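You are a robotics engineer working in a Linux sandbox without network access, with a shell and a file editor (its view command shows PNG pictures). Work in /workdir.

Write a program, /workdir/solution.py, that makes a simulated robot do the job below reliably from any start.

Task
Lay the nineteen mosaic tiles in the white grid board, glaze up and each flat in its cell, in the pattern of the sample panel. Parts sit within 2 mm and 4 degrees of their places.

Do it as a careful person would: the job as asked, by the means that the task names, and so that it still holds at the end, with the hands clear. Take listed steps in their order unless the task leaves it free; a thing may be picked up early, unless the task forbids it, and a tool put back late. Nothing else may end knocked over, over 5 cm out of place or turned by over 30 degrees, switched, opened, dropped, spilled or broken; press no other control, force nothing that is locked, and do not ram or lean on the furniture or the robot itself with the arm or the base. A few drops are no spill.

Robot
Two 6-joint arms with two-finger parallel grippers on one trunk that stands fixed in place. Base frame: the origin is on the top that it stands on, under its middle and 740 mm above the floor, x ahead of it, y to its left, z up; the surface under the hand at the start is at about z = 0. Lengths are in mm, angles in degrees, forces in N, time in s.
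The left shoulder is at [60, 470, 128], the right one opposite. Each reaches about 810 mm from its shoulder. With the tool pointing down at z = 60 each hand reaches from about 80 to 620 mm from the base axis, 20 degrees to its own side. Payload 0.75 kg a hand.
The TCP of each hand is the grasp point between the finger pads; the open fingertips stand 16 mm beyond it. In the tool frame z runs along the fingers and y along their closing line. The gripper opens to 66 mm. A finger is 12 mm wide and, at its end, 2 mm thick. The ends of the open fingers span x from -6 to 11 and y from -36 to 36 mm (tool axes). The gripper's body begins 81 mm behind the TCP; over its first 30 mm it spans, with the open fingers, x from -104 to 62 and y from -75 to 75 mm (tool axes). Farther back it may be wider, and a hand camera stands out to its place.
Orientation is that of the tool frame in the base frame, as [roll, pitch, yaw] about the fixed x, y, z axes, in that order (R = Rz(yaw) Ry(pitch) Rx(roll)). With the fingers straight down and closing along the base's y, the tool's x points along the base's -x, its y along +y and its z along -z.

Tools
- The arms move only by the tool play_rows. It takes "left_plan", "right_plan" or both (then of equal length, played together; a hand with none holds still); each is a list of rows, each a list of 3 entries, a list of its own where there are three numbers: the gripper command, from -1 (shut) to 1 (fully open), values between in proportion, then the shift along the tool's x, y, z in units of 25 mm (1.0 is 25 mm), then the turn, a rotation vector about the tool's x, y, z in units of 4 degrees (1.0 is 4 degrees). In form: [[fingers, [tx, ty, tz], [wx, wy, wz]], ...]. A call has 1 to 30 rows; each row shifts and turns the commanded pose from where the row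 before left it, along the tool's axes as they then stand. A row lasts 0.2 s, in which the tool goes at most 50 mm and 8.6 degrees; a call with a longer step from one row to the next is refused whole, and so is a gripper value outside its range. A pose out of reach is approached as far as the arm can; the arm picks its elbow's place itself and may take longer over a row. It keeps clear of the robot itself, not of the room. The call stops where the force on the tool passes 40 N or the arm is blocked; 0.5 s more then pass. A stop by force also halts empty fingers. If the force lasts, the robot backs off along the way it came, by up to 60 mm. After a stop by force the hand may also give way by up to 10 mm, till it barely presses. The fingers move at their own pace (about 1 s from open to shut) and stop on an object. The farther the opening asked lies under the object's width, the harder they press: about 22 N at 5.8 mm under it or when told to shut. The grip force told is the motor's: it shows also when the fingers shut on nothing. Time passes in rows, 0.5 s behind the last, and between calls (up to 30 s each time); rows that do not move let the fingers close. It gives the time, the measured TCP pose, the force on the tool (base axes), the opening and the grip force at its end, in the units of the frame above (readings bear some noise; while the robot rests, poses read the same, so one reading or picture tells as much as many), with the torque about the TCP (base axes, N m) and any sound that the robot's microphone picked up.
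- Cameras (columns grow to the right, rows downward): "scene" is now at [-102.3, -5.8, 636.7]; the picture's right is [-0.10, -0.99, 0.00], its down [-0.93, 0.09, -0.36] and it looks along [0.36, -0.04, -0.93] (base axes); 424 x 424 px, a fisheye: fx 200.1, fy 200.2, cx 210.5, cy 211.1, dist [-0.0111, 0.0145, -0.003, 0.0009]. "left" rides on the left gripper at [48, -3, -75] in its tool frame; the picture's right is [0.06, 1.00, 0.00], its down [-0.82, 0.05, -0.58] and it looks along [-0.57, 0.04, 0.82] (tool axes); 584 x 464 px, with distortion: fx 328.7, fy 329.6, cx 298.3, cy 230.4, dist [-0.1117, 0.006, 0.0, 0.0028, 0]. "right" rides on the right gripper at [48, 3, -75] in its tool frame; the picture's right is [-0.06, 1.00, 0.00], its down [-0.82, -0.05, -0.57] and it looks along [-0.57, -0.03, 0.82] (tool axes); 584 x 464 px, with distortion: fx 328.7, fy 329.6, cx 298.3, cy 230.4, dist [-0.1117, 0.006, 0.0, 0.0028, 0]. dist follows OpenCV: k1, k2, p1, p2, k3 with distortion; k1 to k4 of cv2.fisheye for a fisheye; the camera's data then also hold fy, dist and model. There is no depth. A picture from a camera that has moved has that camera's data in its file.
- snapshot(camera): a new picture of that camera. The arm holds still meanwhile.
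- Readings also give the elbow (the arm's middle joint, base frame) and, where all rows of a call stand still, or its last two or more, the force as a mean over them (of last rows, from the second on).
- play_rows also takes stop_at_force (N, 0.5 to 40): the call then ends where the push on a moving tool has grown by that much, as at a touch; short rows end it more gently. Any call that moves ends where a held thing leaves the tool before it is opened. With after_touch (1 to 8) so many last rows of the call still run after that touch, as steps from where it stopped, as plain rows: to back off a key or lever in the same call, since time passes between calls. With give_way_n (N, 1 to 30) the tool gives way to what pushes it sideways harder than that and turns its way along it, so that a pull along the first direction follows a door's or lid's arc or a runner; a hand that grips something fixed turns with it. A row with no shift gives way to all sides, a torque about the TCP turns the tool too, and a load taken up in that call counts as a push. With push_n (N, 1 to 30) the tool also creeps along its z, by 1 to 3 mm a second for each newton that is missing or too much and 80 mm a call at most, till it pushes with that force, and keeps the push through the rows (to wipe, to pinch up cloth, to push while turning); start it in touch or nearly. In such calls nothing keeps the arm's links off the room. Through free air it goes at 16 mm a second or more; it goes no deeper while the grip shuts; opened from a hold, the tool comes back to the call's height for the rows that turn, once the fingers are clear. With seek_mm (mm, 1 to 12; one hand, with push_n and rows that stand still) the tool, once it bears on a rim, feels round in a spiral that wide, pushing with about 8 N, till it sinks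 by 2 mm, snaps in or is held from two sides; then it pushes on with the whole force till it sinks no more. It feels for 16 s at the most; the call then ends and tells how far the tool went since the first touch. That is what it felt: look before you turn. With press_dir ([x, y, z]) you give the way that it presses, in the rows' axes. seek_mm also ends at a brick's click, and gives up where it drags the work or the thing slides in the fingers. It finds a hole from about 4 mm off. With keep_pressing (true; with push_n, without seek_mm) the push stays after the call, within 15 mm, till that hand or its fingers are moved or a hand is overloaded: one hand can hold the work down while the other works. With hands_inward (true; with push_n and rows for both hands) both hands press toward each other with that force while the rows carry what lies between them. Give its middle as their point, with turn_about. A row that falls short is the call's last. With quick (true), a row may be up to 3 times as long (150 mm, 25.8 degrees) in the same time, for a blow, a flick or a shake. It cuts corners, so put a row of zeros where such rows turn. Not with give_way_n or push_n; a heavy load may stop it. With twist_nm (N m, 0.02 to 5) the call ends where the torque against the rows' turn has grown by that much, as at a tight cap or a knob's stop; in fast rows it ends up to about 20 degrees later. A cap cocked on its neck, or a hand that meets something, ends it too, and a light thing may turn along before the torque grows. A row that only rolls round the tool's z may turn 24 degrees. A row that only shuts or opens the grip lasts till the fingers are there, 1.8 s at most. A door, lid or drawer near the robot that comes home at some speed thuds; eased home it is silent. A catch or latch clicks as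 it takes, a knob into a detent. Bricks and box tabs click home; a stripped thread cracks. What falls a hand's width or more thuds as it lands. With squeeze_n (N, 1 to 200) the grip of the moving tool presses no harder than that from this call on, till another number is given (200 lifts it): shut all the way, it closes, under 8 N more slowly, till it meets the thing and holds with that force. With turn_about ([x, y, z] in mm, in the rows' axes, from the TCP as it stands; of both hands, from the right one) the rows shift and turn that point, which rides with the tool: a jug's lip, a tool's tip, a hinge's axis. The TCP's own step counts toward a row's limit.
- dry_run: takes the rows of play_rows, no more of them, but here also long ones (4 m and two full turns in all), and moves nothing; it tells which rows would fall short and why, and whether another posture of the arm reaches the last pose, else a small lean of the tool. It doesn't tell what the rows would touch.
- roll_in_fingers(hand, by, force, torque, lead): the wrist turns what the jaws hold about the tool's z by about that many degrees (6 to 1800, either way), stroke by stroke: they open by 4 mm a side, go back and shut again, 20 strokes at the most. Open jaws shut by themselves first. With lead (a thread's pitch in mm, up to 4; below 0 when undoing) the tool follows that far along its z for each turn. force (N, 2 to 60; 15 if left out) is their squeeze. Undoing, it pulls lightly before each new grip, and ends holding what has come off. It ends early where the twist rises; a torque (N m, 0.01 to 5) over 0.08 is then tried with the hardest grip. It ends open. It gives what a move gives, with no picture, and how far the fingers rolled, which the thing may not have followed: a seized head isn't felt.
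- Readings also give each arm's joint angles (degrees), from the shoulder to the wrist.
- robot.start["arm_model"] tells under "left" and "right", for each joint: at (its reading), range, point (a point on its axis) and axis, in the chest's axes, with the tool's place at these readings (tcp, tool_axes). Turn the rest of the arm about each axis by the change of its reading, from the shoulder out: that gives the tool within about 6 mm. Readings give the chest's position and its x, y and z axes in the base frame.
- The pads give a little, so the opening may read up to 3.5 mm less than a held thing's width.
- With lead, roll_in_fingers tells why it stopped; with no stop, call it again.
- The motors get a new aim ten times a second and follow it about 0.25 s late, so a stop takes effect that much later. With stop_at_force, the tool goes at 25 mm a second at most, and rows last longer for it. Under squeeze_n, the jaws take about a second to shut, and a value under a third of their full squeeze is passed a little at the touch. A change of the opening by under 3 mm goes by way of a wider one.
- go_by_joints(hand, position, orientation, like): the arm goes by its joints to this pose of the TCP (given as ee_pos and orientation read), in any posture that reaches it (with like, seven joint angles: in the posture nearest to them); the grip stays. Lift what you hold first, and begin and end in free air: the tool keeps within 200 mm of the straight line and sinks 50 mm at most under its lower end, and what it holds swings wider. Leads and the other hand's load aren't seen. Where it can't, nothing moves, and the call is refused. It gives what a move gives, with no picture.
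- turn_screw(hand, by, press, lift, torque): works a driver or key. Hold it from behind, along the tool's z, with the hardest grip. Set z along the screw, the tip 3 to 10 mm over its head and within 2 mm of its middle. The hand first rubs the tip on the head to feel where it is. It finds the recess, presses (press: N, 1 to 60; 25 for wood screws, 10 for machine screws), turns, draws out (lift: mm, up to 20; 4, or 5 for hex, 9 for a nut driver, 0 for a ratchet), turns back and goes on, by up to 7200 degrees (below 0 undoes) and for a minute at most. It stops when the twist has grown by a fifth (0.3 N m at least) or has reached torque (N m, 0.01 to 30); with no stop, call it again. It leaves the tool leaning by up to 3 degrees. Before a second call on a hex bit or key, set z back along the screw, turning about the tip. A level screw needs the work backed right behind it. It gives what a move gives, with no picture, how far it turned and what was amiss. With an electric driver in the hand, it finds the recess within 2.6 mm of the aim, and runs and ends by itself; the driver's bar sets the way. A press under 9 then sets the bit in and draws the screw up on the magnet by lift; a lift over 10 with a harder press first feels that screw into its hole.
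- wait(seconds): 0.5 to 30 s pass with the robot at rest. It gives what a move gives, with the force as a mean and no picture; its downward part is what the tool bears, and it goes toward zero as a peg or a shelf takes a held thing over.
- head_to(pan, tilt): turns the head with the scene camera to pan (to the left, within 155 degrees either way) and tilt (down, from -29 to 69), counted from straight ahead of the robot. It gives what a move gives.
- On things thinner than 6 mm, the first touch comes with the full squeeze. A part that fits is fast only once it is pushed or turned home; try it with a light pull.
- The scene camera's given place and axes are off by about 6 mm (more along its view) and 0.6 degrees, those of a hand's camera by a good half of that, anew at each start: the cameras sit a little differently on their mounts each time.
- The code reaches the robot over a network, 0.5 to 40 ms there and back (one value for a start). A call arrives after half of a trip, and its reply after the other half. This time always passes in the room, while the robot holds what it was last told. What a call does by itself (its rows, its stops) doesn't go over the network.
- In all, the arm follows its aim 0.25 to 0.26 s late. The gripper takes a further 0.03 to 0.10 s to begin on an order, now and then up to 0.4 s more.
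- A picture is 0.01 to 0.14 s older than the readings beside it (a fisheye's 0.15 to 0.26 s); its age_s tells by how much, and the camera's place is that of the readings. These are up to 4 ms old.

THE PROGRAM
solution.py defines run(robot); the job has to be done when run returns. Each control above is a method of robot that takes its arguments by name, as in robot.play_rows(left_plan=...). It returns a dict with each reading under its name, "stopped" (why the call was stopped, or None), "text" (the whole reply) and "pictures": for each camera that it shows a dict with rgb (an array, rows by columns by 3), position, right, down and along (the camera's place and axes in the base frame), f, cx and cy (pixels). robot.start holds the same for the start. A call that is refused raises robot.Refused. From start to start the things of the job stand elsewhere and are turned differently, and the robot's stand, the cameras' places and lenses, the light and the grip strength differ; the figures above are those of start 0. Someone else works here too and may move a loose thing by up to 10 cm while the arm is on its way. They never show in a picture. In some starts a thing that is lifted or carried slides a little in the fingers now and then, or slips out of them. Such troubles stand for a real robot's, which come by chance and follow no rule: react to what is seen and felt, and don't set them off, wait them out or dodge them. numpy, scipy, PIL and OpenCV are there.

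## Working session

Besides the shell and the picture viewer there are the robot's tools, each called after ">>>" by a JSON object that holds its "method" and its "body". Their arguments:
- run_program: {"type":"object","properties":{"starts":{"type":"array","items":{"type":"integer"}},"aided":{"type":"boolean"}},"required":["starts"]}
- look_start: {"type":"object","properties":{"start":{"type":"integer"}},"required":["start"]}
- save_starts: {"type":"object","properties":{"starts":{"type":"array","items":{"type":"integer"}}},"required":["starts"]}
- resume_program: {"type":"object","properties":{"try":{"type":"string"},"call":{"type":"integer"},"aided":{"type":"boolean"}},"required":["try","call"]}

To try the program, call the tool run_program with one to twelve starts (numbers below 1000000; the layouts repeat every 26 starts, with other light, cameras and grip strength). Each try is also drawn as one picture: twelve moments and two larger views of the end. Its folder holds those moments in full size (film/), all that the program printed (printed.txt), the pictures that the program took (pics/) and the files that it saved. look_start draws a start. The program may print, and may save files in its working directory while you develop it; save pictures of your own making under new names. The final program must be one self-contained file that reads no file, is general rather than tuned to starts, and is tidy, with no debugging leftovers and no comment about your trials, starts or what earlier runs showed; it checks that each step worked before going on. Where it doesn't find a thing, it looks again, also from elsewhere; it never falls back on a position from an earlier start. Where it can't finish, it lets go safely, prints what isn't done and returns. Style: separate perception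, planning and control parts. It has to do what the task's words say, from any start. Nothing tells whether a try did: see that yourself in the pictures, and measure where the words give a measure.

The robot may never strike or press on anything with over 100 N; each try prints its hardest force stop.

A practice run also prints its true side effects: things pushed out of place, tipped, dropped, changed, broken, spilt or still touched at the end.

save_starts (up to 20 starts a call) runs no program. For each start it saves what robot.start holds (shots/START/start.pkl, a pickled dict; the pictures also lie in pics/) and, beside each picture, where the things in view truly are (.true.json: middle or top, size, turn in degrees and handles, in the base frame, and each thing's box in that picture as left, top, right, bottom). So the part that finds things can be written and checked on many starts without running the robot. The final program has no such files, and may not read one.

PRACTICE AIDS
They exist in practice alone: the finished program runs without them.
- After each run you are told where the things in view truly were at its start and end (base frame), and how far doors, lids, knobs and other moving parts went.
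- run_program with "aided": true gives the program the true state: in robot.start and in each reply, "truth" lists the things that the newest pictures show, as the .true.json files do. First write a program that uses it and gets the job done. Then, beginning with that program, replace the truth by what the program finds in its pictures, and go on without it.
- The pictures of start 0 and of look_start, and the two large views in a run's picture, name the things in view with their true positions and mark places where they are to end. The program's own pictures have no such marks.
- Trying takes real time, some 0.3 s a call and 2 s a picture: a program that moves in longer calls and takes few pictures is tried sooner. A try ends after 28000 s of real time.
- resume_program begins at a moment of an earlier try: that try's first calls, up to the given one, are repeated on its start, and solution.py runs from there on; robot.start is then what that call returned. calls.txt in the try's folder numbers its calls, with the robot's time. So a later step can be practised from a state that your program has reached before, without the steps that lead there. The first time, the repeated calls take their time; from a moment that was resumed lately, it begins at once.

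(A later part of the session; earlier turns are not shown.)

```bash
cd /workdir && cat src/e_task.py
```

```text
# ======================================================================
# The job
# ======================================================================

RELEASE_GAP = 6.5                 # a tile is let go just over the ribs, which guide it in
RELEASE_OPENING = 2 * TILE_RADIUS + 4.5
NARROW_OPENING = 2 * TILE_RADIUS + 8
DISTRUST = 4                      # failed grips after which a tile may be no tile
PATIENCE = 45                     # steps without progress after which the job is given up
HEAD_POSES = ((0, 55), (12, 46), (-12, 64))
TABLE_SPOTS = np.array([(x, y, TILE_LEVEL) for x in range(130, 660, 58) for y in range(-580, 621, 60)], float)


@dataclass
class Load:
    tile: Tile                    # as it lay
    grip: np.ndarray              # the tool's pose when it was picked up
    held: np.ndarray              # the tile's pose in the tool's frame


class Job:
    def __init__(self, robot):
        self.robot = robot
        self.arms = {side: Arm(robot, side) for side in SIDES}
        self.active = None
        self.planner = self.board = self.pattern = None
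        self.tiles = []           # loose tiles
        self.laid = {}            # cell -> colour
        self.unchecked = set()    # cells whose tile hasn't been seen to lie flat
        self.unfound = Counter()  # colours that the last search didn't find
        self.load = None
        self.troubles = 0         # steps since the last progress
        self.last_setback = Setback("no progress is made")

    # ---------------------------------------------------------------- moving about

    def rest_pose(self, arm):
        x, y, _ = arm.kin.shoulder
        return tool_down((x + 190, y + np.sign(y) * 20, 270), 0)

    def rise(self, arm):
        if apply(arm.tool, FINGERTIP)[2] < CARRY_HEIGHT - 6:
            arm.glide(lifted(arm.tool))

    def travel(self, arm, target):
        self.rise(arm)
        poses = self.planner.route(arm.side, arm.tool, target)
        if poses is None:
            raise Setback(f"no clear way for the {arm.side} arm")
        arm.follow(poses)

    def use(self, side):
        """The arm of that side, with the other one out of its way; None puts both at rest."""
        if self.active not in (None, side):
            arm = self.arms[self.active]
            self.travel(arm, self.rest_pose(arm))
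            arm.anchor(arm.aim)
        self.active = side
        return self.arms.get(side)

    def look_at(self, target, distance, swing=0.0, unlike=None):
        """Points a hand camera at a target, facing by swing away from the arm's line, or with None
        as it faces now; returns its picture, or None."""
        def remoteness(side):
            return np.linalg.norm(target - self.arms[side].kin.shoulder) - 130 * (side == self.active)

        for side in sorted(SIDES, key=remoteness):
            arm = self.arms[side]
            facing = arm.kin.polar(arm.tool)[3] if swing is None else swing
            tool = self.planner.viewpoint(side, target, distance, facing, unlike)
            if tool is not None:
                self.travel(self.use(side), tool)
                return arm.look()
        return None

    # ---------------------------------------------------------------- getting to know the place

    def overviews(self):
        for pan, tilt in HEAD_POSES:
            self.robot.head_to(pan=pan, tilt=tilt)
            yield View(self.robot.snapshot(camera="scene")["pictures"]["scene"])

    def read_sample(self):
        for view in self.overviews():
            board, panel = find_board(view, np.arange(0, 180, 2) * DEG), find_panel(view)
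            if board is not None and panel is not None:
                break
        else:
            raise Setback("the grid board or the sample panel can't be seen")
        sample = read_pattern(view, panel)
        twist = np.round((yaw_of(board) - np.arctan2(panel[1, 0], panel[0, 0])) / (60 * DEG)) * 60 * DEG
        self.pattern = {cell: sample[np.linalg.norm(CELLS - spot, axis=1).argmin()]
                        for cell, spot in enumerate(apply(turn(2, twist), CELLS))}
        self.board = board
        self.planner = Planner({side: arm.kin for side, arm in self.arms.items()}, panel)
        trace('sample', ''.join(c[0] for c in sample), board[:3, 3], yaw_of(board) / DEG, panel[:3, 3])

    def find_board_again(self):
        for view in self.overviews():
            board = find_board(view, yaw_of(self.board) + np.arange(-60, 61, 2) * DEG)
            if board is not None:
                trace('board again', board[:3, 3], yaw_of(board) / DEG)
                if np.linalg.norm(board[:3, 3] - self.board[:3, 3]) > 22 or abs(wrap(yaw_of(board) - yaw_of(self.board))) > 4 * DEG:
                    self.board = board
                return
        raise Setback("the grid board can't be seen")

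    def calibrate_arms(self):
        sightings, rough = [], self.board
        for side in SIDES[::-1]:
            arm, offsets, whites = self.use(side), [], []
            for tool in self.planner.calibration_poses(side, self.board):
                self.travel(arm, tool)
                view = arm.look()
                fingers = fit_fingers(view, arm.tool, arm.width)
                if fingers.score > 0.6:
                    offsets.append((inverse(arm.tool) @ fingers.frame)[:3, 3] + (arm.given_mount - arm.mount)[:3, 3])
                    arm.mount = pose(-np.median(offsets, 0)) @ arm.given_mount
                    view.camera, view.hidden[:] = arm.tool @ arm.mount, 0
                    hide_fingers(view, arm.tool, arm.width)
                fit = locate_board(view, self.board, {}, 30 if whites else 80)
                if fit is None or not offsets:
                    continue
                whites.append(np.median([face_colour(view, fit.frame @ pose(cell)) for cell in CELLS
                                         if view.sees(view.project(cell, fit.frame))], 0))
                sightings.append((side, arm.kin, arm.q, inverse(fit.frame) @ arm.tool))
                errors, self.board, misfit = calibrate(sightings, rough)
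                for other in self.arms.values():
                    other.errors = errors[other.side]
                trace('calibrated', side, round(misfit, 1), errors[side] / DEG, self.board[:3, 3], round(yaw_of(self.board) / DEG, 1), offsets[-1])
            if len(whites) < 3 or misfit > 8:
                raise Setback(f"the {side} hand's camera doesn't show the board where it should be")
            white = arm.cast * np.median(whites, 0)
            arm.cast = white / white.mean()

    def prepare(self):
        for arm in self.arms.values():
            arm.anchor(self.rest_pose(arm))
        for attempts_left in (2, 1, 0):
            try:
                self.use(None)
                self.read_sample()
                return self.calibrate_arms()
            except Setback as setback:
                trace('SETBACK', setback)
                if not attempts_left:
                    raise

    # ---------------------------------------------------------------- keeping track of the tiles

    @property
    def wanted(self):
        return {cell: colour for cell, colour in self.pattern.items() if cell not in self.laid}

    @property
    def obstacles(self):
        return [tile.frame for tile in self.tiles] + [self.board @ seat(cell) for cell in self.laid]

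    def missing(self):
        return Counter(self.wanted.values()) - Counter(tile.colour for tile in self.tiles if len(tile.setbacks) < DISTRUST)

    def over_cells(self, place, margin=54):
        return np.linalg.norm(apply(self.board, CELLS)[:, :2] - place[:2], axis=1).min() < margin

    def notice(self, view, around=None):
        """Takes note of the loose tiles in a picture, or of those around a place, and returns them."""
        board = None
        if around is None or self.over_cells(around, 90):
            board = locate_board(view, self.board, self.laid, 10)

        def loose(frame, colour):
            place = frame[:3, 3]
            if around is not None and np.linalg.norm(place[:2] - around[:2]) > 75:
                return False
            if box_distance(apply(inverse(self.planner.panel), [place]), PANEL_BOX)[0] < 10:
                return False
            if not self.over_cells(place, 30):
                return True
            if board is None:
                return False
            cell = cell_taken_for(view, board.frame, self.laid, frame, colour)
            known = any(np.linalg.norm(tile.place[:2] - place[:2]) < 12 for tile in self.tiles)
            return cell is None or known and cell not in self.laid

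        noticed = []
        for tile in find_tiles(view, loose):
            known = min(self.tiles, key=lambda other: np.linalg.norm(other.place[:2] - tile.place[:2]), default=None)
            if known is None or np.linalg.norm(known.place[:2] - tile.place[:2]) > 36:
                self.tiles.append(tile)
                known = tile
            elif tile.distance < known.distance + 30 or around is not None:
                vars(known).update(vars(tile), setbacks=known.setbacks)
            self.planner.widen(tile.place)
            noticed.append(known)
            trace('tile', tile)
        return noticed

    def search(self):
        """Looks over the table, and again from other sides, till the tiles for all open cells are known."""
        spots = TABLE_SPOTS[box_distance(apply(inverse(self.planner.panel), TABLE_SPOTS), PANEL_BOX) > 25]
        spots = spots[np.min([np.linalg.norm(spots - arm.kin.shoulder * [1, 1, 0], axis=1) for arm in self.arms.values()], 0) > 115]
        for distance, swing in ((330, 0), (260, 35 * DEG), (260, -35 * DEG)):
            unseen = spots
            while len(unseen) and self.missing():
                hand = self.arms[self.active or SIDES[0]].tool[:3, 3]
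                gaps = np.linalg.norm(unseen[:, None] - unseen, axis=2)
                target = unseen[np.argmax((gaps < 0.45 * distance).sum(1) - np.linalg.norm(unseen - hand, axis=1) / 25)]
                done = np.linalg.norm(unseen - target, axis=1) < 70
                view = self.look_at(target, distance, swing)
                if view is not None:
                    self.notice(view)
                    done |= view.sees(view.project(unseen[:, None] + hexagon(30))).all(1) & (
                        np.linalg.norm(unseen - view.camera[:3, 3], axis=1) < 1.35 * distance)
                unseen = unseen[~done]
            trace('searched', len(self.tiles), dict(self.missing()))
            if not self.missing():
                break
            self.use(None)
            self.find_board_again()
        self.unfound = self.missing()

    # ---------------------------------------------------------------- picking and laying

    def take_aim(self, arm, move):
        """Looks at the tile from above its grip; False if it lies otherwise than the plan assumed."""
        tile, before = move.tile, replace(move.tile)
        if arm.opening < arm.FULL_OPENING:
            arm.open_to(arm.FULL_OPENING)
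        self.travel(arm, tile.frame @ grip(move.flat, move.pitch) @ shift(z=-LOOK_BACK))
        view = arm.look()
        if tile not in self.notice(view, before.place):
            frame = refit_tile(view, before.frame, tile.colour, 5)
            if frame is None or self.over_cells(frame[:3, 3], 30):
                self.tiles.remove(tile)
                raise Setback("a tile is no longer where it was")
            vars(tile).update(vars(describe(view, frame, tile.colour)), setbacks=tile.setbacks)
        move.flat = int(np.argmax(FLATS @ tile.frame[:3, :3].T @ arm.tool[:3, 1]))
        cost = self.planner.pick_cost(arm.side, tile, move.flat, move.pitch, [f for f in self.obstacles if f is not tile.frame])
        best = self.planner.best_pick(arm.side, tile, move.pitch, self.obstacles)[0]
        trace('aim', round(cost, 1), round(best, 1), tile.clutter, move.flat)
        return (tile.colour == before.colour and np.linalg.norm(tile.place - before.place) < 25
                and cost < np.inf and (cost < best + 1.5 or before.distance < 220))

    def approach(self, arm, tile, hold):
        """Brings the open fingers just over a tile and fits its pose from there."""
        for _ in range(3):
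            arm.glide(tile.frame @ shift(z=GRIP_DEPTH + 13) @ hold, 14)
            frame = refit_tile(arm.look(), tile.frame, tile.colour, 2.5)
            if frame is None:
                raise Setback("a tile can't be made out from close by")
            tile.frame = frame
            offset = apply(inverse(frame) @ arm.tool, FINGERTIP)
            trace('near', offset, round(tilt_of(frame) / DEG, 1), frame[:3, 3])
            if np.hypot(*offset[:2]) < 5:
                return

    def pick(self, arm, move):
        """Grips and lifts a tile."""
        tile, hold, tips = move.tile, grip(move.flat, move.pitch), pose(FINGERTIP)
        self.approach(arm, tile, hold)
        if tile.setbacks or tile.clutter[[move.flat, (move.flat + 3) % 6]].any():
            arm.open_to(NARROW_OPENING)
            arm.settle(tile.frame @ shift(z=GRIP_DEPTH + 7) @ hold, tips, (1.0, 1.5, 2 * DEG, 2 * DEG), 4)
        target = tile.frame @ hold
        arm.glide(tile.frame @ shift(z=3) @ hold, 6)
        arm.settle(target, tips, (1.6, 1.0, 1.8 * DEG, 2 * DEG), 6)
        miss = difference(arm.tool @ tips, target @ tips)
        if abs(miss[:3] @ tile.frame[:3, 2]) > 2.2 or np.linalg.norm(miss[:3]) > 4.5:
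            raise Setback("the fingers don't get down beside a tile")
        arm.open_to(0)
        if not arm.holds_tile:
            arm.open_to(arm.FULL_OPENING)
            raise Setback("the fingers didn't close on a tile")
        self.tiles.remove(tile)
        self.load = Load(tile, arm.tool, inverse(hold))

    def see_load(self, arm, settled=False):
        """Finds the carried tile's pose in the fingers; returns the picture with that tile masked."""
        view = arm.look()
        held = fit_held(view, arm.tool, self.load.held, self.load.tile.colour, settled) if arm.holds_tile else None
        if held is None:
            raise Setback("the tile in the fingers can't be made out")
        self.load.held = held
        view.hide(TILE_BODY, arm.tool @ held, 4)
        trace('held', arm, held)
        return view

    def see_board(self, view, doubtful=()):
        fit = locate_board(view, self.board, self.laid, 10, doubtful)
        if fit is None:
            self.find_board_again()
            fit = locate_board(view, self.board, self.laid, 40, doubtful)
        if fit is None:
            raise Setback("the board can't be made out from the hand")
        self.board = fit.frame
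        trace('board', fit.frame[:3, 3], round(yaw_of(fit.frame) / DEG, 2), round(tilt_of(fit.frame) / DEG, 2))

    def lay(self, arm, spot, exact):
        """Carries the held tile to a spot of the board and lets it go there."""
        self.rise(arm)
        self.see_load(arm)
        cost, twist = self.planner.best_drop(arm.side, self.board @ spot, self.load.held, self.obstacles)
        if np.isinf(cost) or tilt_of(self.load.held) > 40 * DEG:
            raise Setback("a tile can't be laid the way it is held")
        spot = spot @ turn(2, twist) @ shift(z=RELEASE_GAP if exact else 2.5)
        self.travel(arm, lifted(self.board @ spot @ inverse(self.load.held)))
        low = False
        for attempt in range(8):
            self.see_board(self.see_load(arm, low))
            held = self.load.held
            miss = difference(arm.tool @ held, self.board @ spot)
            aside, low = np.hypot(*miss[:2]), False
            trace('lay', attempt, miss * [1, 1, 1, 57.3, 57.3, 57.3])
            slack = (1 + 0.1 * attempt) if exact else 2.5
            if aside + 10 * abs(miss[5]) < 0.95 * slack and abs(miss[2]) < 1.3 * slack and np.hypot(*miss[3:5]) < 2.5 * DEG:
                trace('RELEASE', miss * [1, 1, 1, 57.3, 57.3, 57.3])
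                return self.let_go(arm)
            target = self.board @ spot @ inverse(held)
            if aside > 30 or self.planner.strain(arm.side, target) == np.inf:
                raise Setback("the board is no longer where it was")
            if aside > 4 or np.linalg.norm(miss[3:]) > 6 * DEG:
                if miss[2] < 10:
                    arm.glide(shift(z=12) @ arm.tool, 6)
                arm.glide(shift(z=16) @ target)
                arm.settle(shift(z=16) @ target, held, (1.5, 2.0, 1.5 * DEG, 1.5 * DEG), 3)
                continue
            if miss[2] > 6:
                arm.glide(shift(z=3) @ target, 7)
            arm.settle(target, held, (0.65, 1.0, 1.5 * DEG, 1.0 * DEG), 6)
            low = True
        raise Setback("a tile doesn't come to rest over its place")

    def let_go(self, arm):
        arm.open_to(RELEASE_OPENING)
        self.load = None

    def withdraw(self, arm):
        arm.glide(shift(z=14) @ arm.tool, 5)
        arm.opening = arm.FULL_OPENING
        arm.glide(lifted(shift(z=8) @ arm.tool))

    def put_back(self, arm):
        """Sets the held tile down where it was picked up, which also levels it."""
        tile, tool = self.load.tile, self.load.grip
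        self.travel(arm, lifted(tool))
        arm.glide(shift(z=5) @ tool, 6)
        arm.settle(shift(z=1.5) @ tool, pose(FINGERTIP), (2.5, 1.5, 3 * DEG, 3 * DEG), 3)
        self.let_go(arm)
        tile.setbacks.append(tool)
        self.tiles.append(tile)
        self.withdraw(arm)

    def deliver(self, arm, move):
        """Brings the held tile to the move's place. One that slips out over its cell counts as laid till checked."""
        colour = self.load.tile.colour
        for attempts_left in (2, 1, 0):
            try:
                self.lay(arm, move.spot, move.cell is not None)
                break
            except Setback as setback:
                trace('SETBACK', 'lay:', setback)
                aside = np.linalg.norm(apply(arm.tool, FINGERTIP)[:2] - (self.board @ move.spot)[:2, 3])
                if not arm.holds_tile and move.cell is not None and aside < 20:
                    self.load = None
                    break
                if not arm.holds_tile or not attempts_left:
                    raise
        if move.cell is None:
            self.tiles.append(Tile(self.board @ move.spot, colour, np.inf))
        else:
            self.laid[move.cell] = colour
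            self.unchecked.add(move.cell)
        self.withdraw(arm)
        if move.cell is None:
            self.notice(arm.look(), self.tiles[-1].place)

    # ---------------------------------------------------------------- checking and mending

    def look_twice(self, cell, distance, swing):
        """Pictures of a cell from two directions, each with the board's pose in it."""
        sights, eye = [], None
        for facing in (swing, None):
            view = self.look_at((self.board @ seat(cell))[:3, 3], distance, facing, eye)
            if view is None:
                raise Setback("a cell can't be looked at")
            self.see_board(view, [cell])
            sights.append((view, self.board))
            eye = view.camera[:3, 3]
        return sights

    def nudge(self, cell, offset):
        """Rests the shut fingers on a tile that has caught on a rib, and draws it into its cell."""
        arm, place = self.arms[self.active], self.board @ seat(cell)
        way = -unit((place @ offset - place)[:3, 3] * [1, 1, 0]) * (np.hypot(*offset[:2, 3]) + 2.5)
        touch = min((tool_down((place @ offset)[:3, 3], yaw_of(arm.tool) + k * 30 * DEG, pitch) @ pose(-FINGERTIP)
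                     for k in (0, 1, -1, 2, -2, 3, -3, 4, -4) for pitch in PITCHES[:5]),
                    key=lambda tool: self.planner.strain(arm.side, tool, lifted(tool)) + tilt_of(tool))
        if np.isinf(self.planner.strain(arm.side, touch, lifted(touch))):
            return
        arm.open_to(0)
        self.travel(arm, lifted(touch))
        arm.glide(shift(z=6) @ touch)
        arm.settle(shift(z=4) @ touch, pose(FINGERTIP), (2.0, 1.5, 3 * DEG, 5 * DEG), 2)
        arm.follow([pose(way * share) @ shift(z=-depth) @ touch
                    for share, depth in ((0, 0), (0, 3), (0, 5), (0, 5), (0.3, 5), (0.6, 5), (1, 5), (1, 5))])
        trace('NUDGED', way, difference(arm.tool, touch)[:3])
        self.withdraw(arm)

    def bed_in(self, cell):
        """Makes sure that a tile lies flat in its cell; one that won't counts as loose again."""
        colour, nudges = self.laid[cell], 0
        for swing in (None, 0, 50 * DEG, -50 * DEG, 0):
            sights = self.look_twice(cell, 160 + 15 * (self.troubles % 5), swing)
            offset = seating(sights, cell, colour)
            trace('seating', cell, colour, offset, self)
            if is_seated(offset, 1 + 0.1 * nudges):
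                self.unchecked -= {other for other in self.unchecked if other == cell or (
                    shows_depth(sights, other) and is_seated(seating(sights, other, self.laid[other]), 1))}
                return
            if offset is None and swing is not None or nudges == 3:
                break
            if offset is not None:
                self.nudge(cell, offset)
                nudges += 1
        self.unchecked.remove(cell)
        del self.laid[cell]
        if offset is not None:
            self.tiles.append(Tile(self.board @ seat(cell) @ offset, colour, np.inf))
        self.notice(sights[-1][0])
        raise Setback("a tile doesn't lie flat in its cell")

    def recover(self):
        """After a setback: puts back what is held, gets the hand clear, and looks for a tile that has left it."""
        arm = self.arms[self.active or SIDES[0]]
        arm.trim[:] = 0
        if self.load and arm.holds_tile:
            return self.put_back(arm)
        lost, self.load = self.load, None
        self.rise(arm)
        if arm.opening < arm.FULL_OPENING:
            arm.open_to(arm.FULL_OPENING)
        self.tiles = [tile for tile in self.tiles if len(tile.setbacks) < DISTRUST or not self.over_cells(tile.place)]
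        view = lost and self.look_at(np.r_[arm.tool[:2, 3], TILE_LEVEL], 240, None)
        if view:
            self.notice(view)

    # ---------------------------------------------------------------- the whole

    def step(self):
        """Checks a tile that has been laid, or else moves the next one."""
        if self.unchecked:
            return self.bed_in(min(self.unchecked))
        if self.missing() - self.unfound:
            self.search()
        move = self.planner.next_move(self.board, self.wanted, self.tiles, self.laid)
        if move is None:
            self.tiles, self.unfound = [], Counter()
            self.troubles += PATIENCE // 3
            raise Setback("no tile can be brought to an open cell")
        trace('MOVE', len(self.laid), move.side, move.tile.colour, move.tile.place, 'tilt', round(tilt_of(move.tile.frame) / DEG), 'pitch', round(move.pitch / DEG), 'cell', move.cell, 'cost', round(move.cost, 1))
        arm = self.use(move.side)
        try:
            if not self.take_aim(arm, move):
                return
            self.pick(arm, move)
        except Setback:
            move.tile.setbacks.append(move.tile.frame @ grip(move.flat, move.pitch))
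            raise
        self.deliver(arm, move)

    def persist(self):
        """Goes on step by step till all tiles are laid and checked, or no more progress is made."""
        best, upset = len(self.laid) - len(self.unchecked), False
        while (self.wanted or self.unchecked) and self.troubles < PATIENCE:
            try:
                self.recover() if upset else self.step()
                upset = False
            except Setback as setback:
                trace('SETBACK', setback)
                self.last_setback, upset = setback, True
            done = len(self.laid) - len(self.unchecked)
            self.troubles, best = (0, done) if done > best else (self.troubles + 1, best)
        if self.wanted or self.unchecked:
            raise self.last_setback

    def work(self):
        self.prepare()
        self.persist()
        self.unchecked = set(self.laid)
        trace('REVIEW')
        self.persist()

    def clear_hands(self):
        for _ in range(3):
            try:
                self.recover()
                return self.use(None)
            except Setback as setback:
                print(f"While clearing the hands: {setback}.")

    def report(self):
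        if self.pattern is None or self.wanted or self.unchecked:
            print(f"Not done: {len(CELLS) - len(self.laid)} tiles aren't laid, {len(self.unchecked)} aren't checked.")
        else:
            print(f"All {len(CELLS)} tiles lie flat in their cells.")


def run(robot):
    job = Job(robot)
    try:
        job.work()
    except (Setback, robot.Refused) as setback:
        print(f"Gave up: {setback}.")
    job.clear_hands()
    job.report()
    trace('end', job)
```

```bash
cd /workdir && cat src/b2_models.py src/b3_search.py
```

```text
# ======================================================================
# Perception: the shapes of the fingers, a tile and the grid board
# ======================================================================

FINGERTIP = np.array([4.4, 0.0, 16.0])      # middle of the fingers' ends, in the tool's frame
FINGERTIP_WIDTH = 10.0
FINGER_BACK = np.array([0.225, 0.38, -1.0])  # the edges of a finger, from its end toward the hand
FINGER_PALM = np.array([-0.335, 0.085, -1.0])

TILE_RADIUS = 25.5                           # middle to flat side
TILE_THICKNESS = 10.5                        # a tile's frame lies in the middle of its glazed top
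GLAZE_DEPTH = 2.3
GLAZE_ROUNDING = 2.2
GLAZES = {"white": GREY, "green": (0.12, 0.62, 0.26), "blue": (0.06, 0.33, 0.61), "orange": (0.6, 0.35, 0.05)}

PITCH = 55.2                                 # the board's frame lies on the floor of its middle cell
BOARD_HALF = np.array([150.0, 140.0])
BOARD_FLOOR = 16.0
RIB = np.array([[-1.7, 0.0], [-0.5, 3.6], [0.5, 3.6], [1.7, 0.0]])

FLATS = np.array([[np.cos(a), np.sin(a), 0] for a in np.arange(6) * 60 * DEG])
UP = np.array([0.0, 0.0, 1.0])
CELLS = np.array([a * FLATS[0] + b * FLATS[1] for a in range(-2, 3) for b in range(-2, 3) if abs(a + b) <= 2]) * PITCH
NEIGHBOURS = [[next((j for j, other in enumerate(CELLS) if np.linalg.norm(cell + PITCH * flat - other) < 1), None)
               for flat in FLATS] for cell in CELLS]


def hexagon(radius, z=0.0):
    return (FLATS + np.roll(FLATS, 1, 0)) * radius * 2 / 3 + z * UP


TILE_BODY = np.r_[hexagon(TILE_RADIUS), hexagon(TILE_RADIUS, -TILE_THICKNESS)]


def seat(cell):
    """Pose, in the board's frame, of a tile that lies in a cell."""
    return pose(CELLS[cell] + TILE_THICKNESS * UP)


def finger_corners(width, sign):
    half = FINGERTIP_WIDTH / 2
    return FINGERTIP + [half, sign * width / 2, 0], FINGERTIP + [-half, sign * width / 2, 0]


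def finger_edges(width):
    parts, steps = [], (np.arange(8)[:, None] + 0.7) / 8.4
    for sign in (-1, 1):
        mirror = np.array([1, sign, 1])
        front, rear = finger_corners(width, sign)
        for start, run, outward in ((front + [0, 0.2 * sign, 0], 20 * FINGER_BACK, (1, 1, 0)),
                                    (front - [1, 0, 0], rear - front + [2, 0, 0], (0, -1, 0)),
                                    (rear, 25 * FINGER_PALM, (-1, -1, 0))):
            parts.append(Edges.of(start + steps * run * mirror, unit(run * mirror), mirror * outward, RISE))
    return Edges.join(parts)


def finger_outline(width, sign):
    mirror = np.array([1, sign, 1])
    front, rear = finger_corners(width, sign)
    back = np.array([0, 20, 40, 60, 80])[:, None]
    return np.r_[front + back * FINGER_BACK * mirror, rear + back * FINGER_PALM * mirror,
                 [rear + [-20, sign * 45, -75]]]


def tile_edges(eye, colour, near_kind, count=7, slack=0.0):
    """The outline of a tile as seen from a point in its frame. A brown side that faces the eye shows
    as a BAND on the table, by its foot (RISE) in the air, and by its top (FALL) in the board."""
    side = np.repeat(np.arange(6), count)
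    normal = FLATS[side]
    along = np.cross(UP, normal)
    rim = np.tile(np.linspace(-11, 11, count), 6)[:, None] * along + normal * TILE_RADIUS
    beyond = normal @ eye - TILE_RADIUS
    slant = np.arctan2(np.maximum(-beyond, 0), eye[2] + GLAZE_DEPTH)[:, None]
    top = rim - normal * GLAZE_ROUNDING * (1 - np.cos(slant)) + UP * (GLAZE_ROUNDING * np.sin(slant) - GLAZE_DEPTH)
    foot = rim - UP * TILE_THICKNESS
    inner = np.where(beyond[:, None] > 0, foot, top) if near_kind == RISE else top
    far_kind, tint = STEP, GLAZES[colour]
    if near_kind == FALL and colour != "white":
        far_kind, tint = FALL, 1.4 * unit(np.subtract(tint, GREY))
    return Edges.of(inner, along, normal, np.where(beyond > 0.06 * eye[2], near_kind, far_kind), foot, tint, side, slack)


def rib_edges(eye, taken):
    """The ribs that have no tile beside them, as dark bands seen from a point in the board's frame."""
    ribs = np.array([(i, k) for i in range(len(CELLS)) for k, j in enumerate(NEIGHBOURS[i])
                     if (j is None or j > i) and i not in taken and j not in taken], int).reshape(-1, 2)
    cell, side = np.repeat(ribs, 4, 0).T
    normal = FLATS[side]
    along = np.cross(UP, normal)
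    middle = CELLS[cell] + normal * PITCH / 2 + along * np.tile([-9, -3, 3, 9], len(ribs))[:, None]
    bearing = (RIB[:, 0] - np.sum((eye - middle) * normal, 1)[:, None]) / (eye[2] - RIB[:, 1])
    first, last = RIB[bearing.argmin(1)], RIB[bearing.argmax(1)]
    return Edges.of(middle + normal * first[:, :1] + UP * first[:, 1:], along, normal, BAND,
                    middle + normal * last[:, :1] + UP * last[:, 1:], label=-1)


def rim_edges():
    parts = []
    for axis, sign in itertools.product((0, 1), (-1, 1)):
        outward, along = sign * np.eye(3)[axis], np.eye(3)[1 - axis]
        points = outward * (BOARD_HALF[axis] - 0.4) + np.linspace(-130, 130, 18)[:, None] * along
        parts.append(Edges.of(points, along, outward, STEP, label=-2, slack=0.8))
    return Edges.join(parts)


def board_edges(view, frame, laid, doubtful=()):
    """The visible edges of the board with its tiles (laid maps cells to colours)."""
    eye = apply(inverse(frame), view.camera[:3, 3])
    covered = view.hidden.copy()
    for cell in [*laid, *doubtful]:
        view.hide(TILE_BODY, frame @ seat(cell), 3, covered)
    low = Edges.join([rib_edges(eye, {*laid, *doubtful}), rim_edges()])
    parts = [low[view.sees(view.project(low.inner, frame), covered) & view.sees(view.project(low.outer, frame), covered)]]
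    for cell, colour in laid.items():
        rim = tile_edges(eye - seat(cell)[:3, 3], colour, FALL, 4, 0.35).moved(seat(cell))
        rim.label = np.full(len(rim), cell)
        parts.append(rim[view.sees(view.project(rim.inner, frame))])
    edges = Edges.join(parts)
    return edges[apply(inverse(view.camera) @ frame, edges.inner)[:, 2] > 30]


def fit_board(view, frame, laid, spread, reaches, doubtful=(), pivot=np.eye(4), prior=None):
    return fit_model(view, lambda f: board_edges(view, f, laid, doubtful), frame, spread, reaches, prior, pivot)


def fit_tile(view, frame, colour, spread, reaches, prior=None, near_kind=BAND):
    def model(f):
        edges = tile_edges(apply(inverse(f), view.camera[:3, 3]), colour, near_kind)
        return edges[view.sees(view.project(edges.inner, f))]
    return fit_model(view, model, frame, spread, reaches, prior)


def fit_fingers(view, tool, width, spread=5.0):
    """Where the tool truly is in a hand camera's picture; the cameras sit loosely on their mounts."""
    edges = finger_edges(width)
    starts = [tool @ shift(0, y, z) for y, z in ((0, 0), (-4, 0), (4, 0), (0, -6), (0, 6))]
    fits = [fit_model(view, lambda f: edges, start, [spread] * 3 + [0.002] * 3, (20, 10, 5, 3), tool) for start in starts]
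    return max(fits, key=lambda fit: fit.score)


def hide_fingers(view, tool, width, margin=5):
    for sign in (-1, 1):
        view.hide(finger_outline(width, sign), tool, margin)


# ======================================================================
# Perception: finding the board, the sample panel and the loose tiles
# ======================================================================

PANEL = shift(z=146) @ turn(2, -90 * DEG) @ turn(0, 65 * DEG)   # the pattern's middle over the table
PANEL_BOX = np.array([[-158, -175, -200], [158, 190, 6]])
TILE_LEVEL = 18.0                                               # rough height of a loose tile's top
LEANING = 9 * DEG


@dataclass(eq=False)
class Tile:
    frame: np.ndarray
    colour: str
    distance: float                                             # from the camera that saw it
    clutter: np.ndarray = field(default_factory=lambda: np.zeros(6))   # how occupied each flat side looks
    setbacks: list = field(default_factory=list)                # tool poses of the grips that failed

    @property
    def place(self):
        return self.frame[:3, 3]


def contrast(view):
    """Near 1 where a line or a border runs through the picture, near 0 on plain surfaces."""
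    logs = np.log(view.rgb + 20)
    variance = cv2.GaussianBlur(logs ** 2, (0, 0), 0.9) - cv2.GaussianBlur(logs, (0, 0), 0.9) ** 2
    return np.tanh(np.sqrt(np.maximum(variance, 0).mean(2)) / 0.1)


def lattice_pattern():
    """Points on the joints of the nineteen hexagons, and points inside them."""
    joints = np.array([cell + flat * PITCH / 2 + np.cross(UP, flat) * along
                       for cell in CELLS for flat in FLATS for along in (-8, 8)])
    return np.unique(joints.round(1) + 0.0, axis=0), np.concatenate([CELLS + 8 * flat for flat in FLATS[::2]])


def best_place(view, lines, plain, corners, yaws, step=3.0):
    """The place and yaw on the table at which a pattern of lines and plain spots shows best."""
    points = np.r_[lines, plain]
    weights = np.r_[np.full(len(lines), 1 / len(lines)), np.full(len(plain), -1 / len(plain))]
    heights = np.round(points[:, 2] / 2) * 2
    margin = int(np.linalg.norm(points[:, :2], axis=1).max() / step) + 2
    rows, columns = ((np.subtract(corners[1], corners[0])) / step).astype(int)
    grid = np.dstack(np.mgrid[-margin:rows + margin, -margin:columns + margin]) * step + corners[0]
    image = contrast(view)
    plans = {z: view.sample(view.project(np.dstack([grid, np.full(grid.shape[:2], z)])), image) for z in set(heights)}
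    best = -np.inf, None
    for yaw in yaws:
        cells = np.round(apply(turn(2, yaw), points)[:, :2] / step).astype(int) + margin
        score = sum(np.float32(w) * plans[z][i:i + rows, j:j + columns] for w, z, (i, j) in zip(weights, heights, cells))
        if score.max() > best[0]:
            i, j = np.unravel_index(score.argmax(), score.shape)
            best = float(score.max()), shift(*grid[i + margin, j + margin]) @ turn(2, yaw)
    return best


def find_board(view, yaws):
    """The board's rough pose in the scene camera's picture, or None."""
    joints, inside = lattice_pattern()
    signs = np.array(list(itertools.product((-1, 1), (-1, 1), (0,))))
    margins = np.concatenate([signs * spot for spot in ((105, 115, 0), (132, 120, 0), (132, 85, 0))])
    lines, plain = np.r_[joints, rim_edges().inner[::2]], np.r_[inside, margins]
    score, frame = best_place(view, lines + (BOARD_FLOOR + 2) * UP, plain + BOARD_FLOOR * UP,
                              ((130, -320), (600, 320)), yaws)
    return frame @ shift(z=BOARD_FLOOR) if score > 0.2 else None


def find_panel(view):
    """The pose of the sample panel's pattern in the scene camera's picture, or None."""
    joints, inside = lattice_pattern()
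    score, frame = best_place(view, apply(PANEL, joints), apply(PANEL, inside),
                              ((380, -380), (760, 380)), np.arange(-24, 25, 2) * DEG)
    return frame @ PANEL if score > 0.2 else None


def face_colour(view, frame, radius=13):
    pixels = view.project(np.r_[hexagon(radius), hexagon(radius / 2), [np.zeros(3)]], frame)
    seen = view.sees(pixels)
    return np.median(view.sample(pixels)[seen if seen.any() else ~seen], 0)


def glaze_of(colour, white):
    """Names a glaze; white is how a white thing would look in its place."""
    red, green, blue = colour / white
    if red > 1.45 * green and red > 2.2 * blue:
        return "orange"
    if green > 1.22 * red and green > 1.08 * blue:
        return "green"
    return "blue" if blue > 1.22 * red or green < 0.56 else "white"


def read_pattern(view, panel):
    """The glaze of each cell of the sample panel."""
    colours = np.array([face_colour(view, panel @ pose(cell)) for cell in CELLS])
    white = colours[colours.min(1).argmax()]
    return [glaze_of(colour, white) for colour in colours]


def plain_patches(view):
    """Outlines, in pixels, of even and convex patches of about a tile's size."""
    logs = np.log(cv2.GaussianBlur(view.rgb, (0, 0), 1.0) + 20)
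    grey = logs.mean(2, keepdims=True)
    channels = np.dstack([grey, 1.5 * (logs - grey)])
    slope = np.sqrt(np.sum(cv2.Sobel(channels, -1, 1, 0) ** 2 + cv2.Sobel(channels, -1, 0, 1) ** 2, 2)) / 8
    for limit in (0.05, 0.032, 0.02, 0.013, 0.009):
        even = cv2.morphologyEx(((slope < limit) & (view.hidden == 0)).astype(np.uint8), cv2.MORPH_OPEN, np.ones((5, 5)))
        contours, tree = cv2.findContours(even, cv2.RETR_CCOMP, cv2.CHAIN_APPROX_SIMPLE)
        for contour, links in zip(contours, tree[0] if contours else ()):
            area, hull = cv2.contourArea(contour), cv2.convexHull(contour)
            if links[3] < 0 and area > 150 and area > 0.8 * cv2.contourArea(hull):
                outline = hull[:, 0].astype(float)
                outline += 3 * unit(outline - outline.mean(0))
                if 800 < cv2.contourArea(view.onto_level(outline, TILE_LEVEL)[:, :2].astype(np.float32)) < 4200:
                    yield outline


def tile_guesses(view, outline):
    """Poses of a tile with this outline: lying flat, and the two ways of leaning."""
    ground = view.onto_level(outline, TILE_LEVEL)[:, :2]
    moments = cv2.moments(ground.astype(np.float32))
    middle = np.array([moments["m10"], moments["m01"]]) / moments["m00"]
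    spreads, axes = np.linalg.eigh(np.array([[moments["mu20"], moments["mu11"]], [moments["mu11"], moments["mu02"]]]))
    stretch = axes * np.sqrt(spreads / moments["m00"]) @ axes.T / (0.527 * TILE_RADIUS)
    angles = np.arange(72) * 5 * DEG
    extent = ((ground - middle) @ np.linalg.inv(stretch) @ [np.cos(angles), np.sin(angles)]).max(0)
    flat = pose((*middle, TILE_LEVEL)) @ turn(2, np.angle(-extent @ np.exp(6j * angles)) / 6)
    corners = hexagon(TILE_RADIUS)
    shown = np.c_[(corners @ flat[:3, :3].T)[:, :2] @ stretch + middle, np.full(6, TILE_LEVEL)]
    shown = apply(inverse(view.camera), shown)
    _, turns, _, _ = cv2.solvePnPGeneric(corners, shown[:, :2] / shown[:, 2:], np.eye(3), None, flags=cv2.SOLVEPNP_IPPE)
    leaning = [pose(flat[:3, 3], view.camera[:3, :3] @ cv2.Rodrigues(t)[0]) for t in turns]
    return flat, [frame for frame in leaning if frame[2, 2] > np.cos(50 * DEG)]


def levelled(frame):
    return pose(frame[:3, 3]) @ turn(2, yaw_of(frame))


def best_tile_fit(view, guesses, colour, spread):
    """Fits a loose tile, which lies flat unless leaning explains its outline clearly better."""
    scale = view.focal[0] / np.linalg.norm(guesses[0][:3, 3] - view.camera[:3, 3])
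    reaches = np.geomspace(max(1.5 * spread * scale, 5), 3, 5)
    flat = fit_tile(view, levelled(guesses[0]), colour, [8, 8, 8, 1.2 * DEG, 1.2 * DEG, 0.3], reaches)
    free = max((fit_tile(view, guess, colour, [8, 8, 8, 0.25, 0.25, 0.3], reaches) for guess in guesses),
               key=lambda fit: fit.score)
    if tilt_of(free.frame) < LEANING:
        flat = max(flat, fit_tile(view, levelled(free.frame), colour, [8, 8, 8, 1.2 * DEG, 1.2 * DEG, 0.3], (4, 3, 3)),
                   key=lambda fit: fit.score)
        return flat if free.score < flat.score + 0.12 else free
    return flat if free.score < flat.score + 0.04 else free


def is_tile(fit):
    sides = [fit.support[fit.edges.label == side] for side in range(6)]
    clear = sum(len(side) >= 3 and side.mean() > 0.45 for side in sides)
    return fit.score > 0.62 and clear >= 5 and tilt_of(fit.frame) < 48 * DEG and -8 < fit.frame[2, 3] < 55


def surroundings(view, frame):
    """Colours beside each flat side of a tile, where a finger would pass the height of a batt."""
    spots = np.array([[flat * out + np.cross(UP, flat) * along + 4.5 * UP for out in (33, 36, 39) for along in (-8, 0, 8)]
                      for flat in FLATS])
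    pixels = view.project(spots, frame)
    return view.sample(pixels), view.sees(pixels)


def glaze_seen(view, frame):
    colours, seen = surroundings(view, frame)
    ground = np.percentile(colours[seen].max(1), 75) if seen.any() else 150.0
    return glaze_of(face_colour(view, frame), ground * 1.1)


def describe(view, frame, colour):
    """A tile's record. What rises over the table beside it, a batt or the board, is brighter than the table."""
    colours, seen = surroundings(view, frame)
    light = colours[..., 1]
    raised = seen & (light > 1.2 * np.percentile(light, 45))
    on_table = tilt_of(frame) < LEANING and frame[2, 3] < TILE_LEVEL + 1
    return Tile(frame, colour, np.linalg.norm(frame[:3, 3] - view.camera[:3, 3]), raised.mean(1) * on_table)


def find_tiles(view, wanted):
    """The tiles in a hand camera's picture, as far as wanted(pose, colour) asks for them."""
    found = []
    for outline in plain_patches(view):
        flat, leaning = tile_guesses(view, outline)
        place = flat[:3, 3]
        near = [(fit, colour) for fit, colour in found if np.linalg.norm(fit.frame[:2, 3] - place[:2]) < 22]
        if np.linalg.norm(place - view.camera[:3, 3]) > 520 or any(fit.score > 0.85 for fit, _ in near):
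            continue
        colour = glaze_seen(view, flat)
        if not wanted(flat, colour):
            continue
        fit = best_tile_fit(view, [flat] + leaning, colour, 3)
        if is_tile(fit) and wanted(fit.frame, colour) and all(fit.score > other.score for other, _ in near):
            found = [pair for pair in found if not any(pair[0] is other for other, _ in near)] + [(fit, colour)]
    return [describe(view, fit.frame, colour) for fit, colour in found]


def refit_tile(view, frame, colour, spread):
    """Fits a loose tile near a known pose; None if it isn't there."""
    fit = best_tile_fit(view, [frame], colour, spread)
    return fit.frame if is_tile(fit) and np.linalg.norm(fit.frame[:3, 3] - frame[:3, 3]) < 3 * spread + 3 else None


def fit_held(view, tool, held, colour, settled):
    """Pose of the tile in the fingers, which square it up but let it slide and swing; or None.
    A settled pose is kept unless the picture shows that the tile has moved."""
    def attempt(slide, swing, reaches):
        start = tool @ shift(*slide) @ held @ motion(np.r_[0, 0, 0, held[1, :3] * swing])
        return fit_tile(view, start, colour, [3, 3, 3, 0.1, 0.1, 0.04], reaches, near_kind=RISE)

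    if settled:
        fit = fit_tile(view, tool @ held, colour, [0.15] * 3 + [0.003] * 3, (3, 3), near_kind=RISE)
        trace('held kept', round(fit.score, 2), difference(fit.frame, tool @ held)[:3])
        if fit.score > 0.66 and np.linalg.norm(difference(fit.frame, tool @ held)[:3]) < 0.35:
            return held
    fit = attempt((0, 0, 0), 0, (8, 5, 3, 3))
    if fit.score < 0.85:
        starts = itertools.product(((0, 0, 0), (-6, 0, 0), (6, 0, 0), (0, 0, 4)), (0, -0.25, 0.25))
        fit = max([fit] + [attempt(*start, (14, 8, 5, 3, 3)) for start in starts], key=lambda fit: fit.score)
    trace('held fit', round(fit.score, 2), len(fit.edges))
    return inverse(tool) @ fit.frame if fit.score > 0.6 and len(fit.edges) > 24 else None


def locate_board(view, guess, laid, radius, doubtful=()):
    """The board's exact pose, searched for within a radius of a guess; or None."""
    def attempt(start, rough):
        scale = view.focal[0] / (view.camera[2, 3] - BOARD_FLOOR) / 1.3
        spread = [rough] * 3 + [rough * 0.003 + 0.01] * 3
        reaches = np.geomspace(max(rough * scale, 4), 3, 5 if rough > 3 else 2)
        return fit_board(view, start, laid, spread, reaches, doubtful, pivot)

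    def merit(fit):
        return (fit.support.sum() + 3) / (len(fit.edges) + 10)

    pivot = pose(apply(inverse(guess), view.onto_level([view.centre], BOARD_FLOOR)[0]) * [1, 1, 0])
    fit = attempt(guess, 5)
    if fit.score < 0.8 or radius > 15:
        starts = [cell * 0.26 for cell in CELLS if np.linalg.norm(cell) * 0.26 <= max(radius, 15)]
        fit = max([fit] + [attempt(guess @ pose(start), 11) for start in starts], key=merit)
    for _ in range(3):
        rival = max((attempt(fit.frame @ pose(PITCH * flat), 1) for flat in FLATS), key=merit)
        if merit(rival) < merit(fit) + 0.02:
            break
        fit = rival
    fit = attempt(fit.frame, 2)
    offset = np.linalg.norm((fit.frame @ pivot)[:3, 3] - (guess @ pivot)[:3, 3])
    trace('board fit', round(fit.score, 2), len(fit.edges), 'rival', round(merit(rival) - merit(fit), 2), 'offset', round(offset, 1))
    return fit if fit.score > 0.62 and len(fit.edges) > 40 and offset < radius + 10 else None


def cell_taken_for(view, board, laid, frame, colour):
    """The cell, empty or with its tile laid, that looks like a loose tile in this pose; or None."""
    eye, seen = apply(inverse(board), [view.camera[:3, 3], frame[:3, 3]])
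    if abs(wrap(yaw_of(frame) - yaw_of(board), 60 * DEG)) < 8 * DEG:
        for cell, middle in enumerate(CELLS):
            level = TILE_THICKNESS if cell in laid else 1.5
            hit = eye + (seen - eye) * (eye[2] - level) / (eye[2] - seen[2])
            if np.linalg.norm(hit[:2] - middle[:2]) < 8 and colour == laid.get(cell, "white"):
                return cell
    return None


def parallax(eye, place):
    """How far a point at a place seems to shift over the ground for each mm that it is raised."""
    return (place - eye)[:2] / (eye - place)[2]


def apparent_offset(view, place, colour):
    """Shift and turn from a place to a tile that is taken to lie level at its height; or None."""
    def attempt(start):
        return fit_tile(view, place @ pose(start), colour, [3, 3, 0.1, 0.004, 0.004, 0.08], (6, 4, 3, 3), near_kind=FALL)

    fit = attempt(np.zeros(3))
    if fit.score < 0.82:
        rival = max(map(attempt, CELLS * 4 / PITCH), key=lambda fit: fit.score)
        fit = rival if rival.score > fit.score + 0.05 else fit
    offset = inverse(place) @ fit.frame
    trace('apparent', colour, round(fit.score, 2), len(fit.edges), offset[:2, 3], round(yaw_of(offset) / DEG, 1))
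    return np.r_[offset[:2, 3], yaw_of(offset)] if fit.score > 0.5 and len(fit.edges) > 28 else None


def parallaxes(sights, cell):
    return [parallax(apply(inverse(board), view.camera[:3, 3]), seat(cell)[:3, 3]) for view, board in sights]


def shows_depth(sights, cell):
    """Whether two pictures both show a cell whole, steeply enough, and from different directions."""
    slopes = parallaxes(sights, cell)
    return (all(view.sees(view.project(hexagon(TILE_RADIUS), board @ seat(cell))).all() for view, board in sights)
            and np.linalg.norm(slopes, axis=1).max() < 1.3 and np.linalg.norm(slopes[0] - slopes[1]) > 0.45)


def seating(sights, cell, colour):
    """The pose of a tile relative to its seat, from two pictures with the board's pose in each;
    None if no tile is near it. The height comes from the parallax between the pictures."""
    offsets = [apparent_offset(view, board @ seat(cell), colour) for view, board in sights]
    if any(offset is None for offset in offsets):
        return None
    slopes = parallaxes(sights, cell)
    base = slopes[0] - slopes[1]
    height = (offsets[0] - offsets[1])[:2] @ base / (base @ base)
    x, y, yaw = np.mean(offsets, 0) - np.r_[height * np.mean(slopes, 0), 0]
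    return shift(x, y, height) @ turn(2, yaw) if -3.5 < height < 9 else None


def is_seated(offset, slack):
    return (offset is not None and np.hypot(*offset[:2, 3]) < 1.5 * slack and abs(offset[2, 3]) < 1.3 * slack
            and abs(yaw_of(offset)) < 3.5 * DEG)


def calibrate(sightings, board):
    """Each arm's joint errors, and the board's pose, from sightings of the board. A sighting is
    (side, kinematics, joints as read, pose of the tool in the board's frame)."""
    joint_spread = np.array([1.5, 0.8, 0.8, 3.0, 1.2, 3.0, 1.0, 1.0, 1.0]) * DEG
    spread = np.r_[joint_spread, joint_spread, 10, 10, 1.2 * DEG]
    noise = np.array([0.6] * 3 + [0.2 * DEG] * 3)

    def unpack(scaled):
        values = scaled * spread
        return dict(zip(SIDES, values[:18].reshape(2, 9))), board @ shift(*values[18:20]) @ turn(2, values[20])

    def residuals(scaled):
        errors, frame = unpack(scaled)
        return np.r_[np.ravel([difference(frame @ tool, kin.forward(q + kin.error(q, errors[side]))) / noise
                               for side, kin, q, tool in sightings]), scaled]

    result = least_squares(residuals, np.zeros(len(spread)), loss="soft_l1", f_scale=2.0, xtol=1e-4, ftol=1e-4)
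    return (*unpack(result.x), np.abs(result.fun[:-len(spread)]).max())
```

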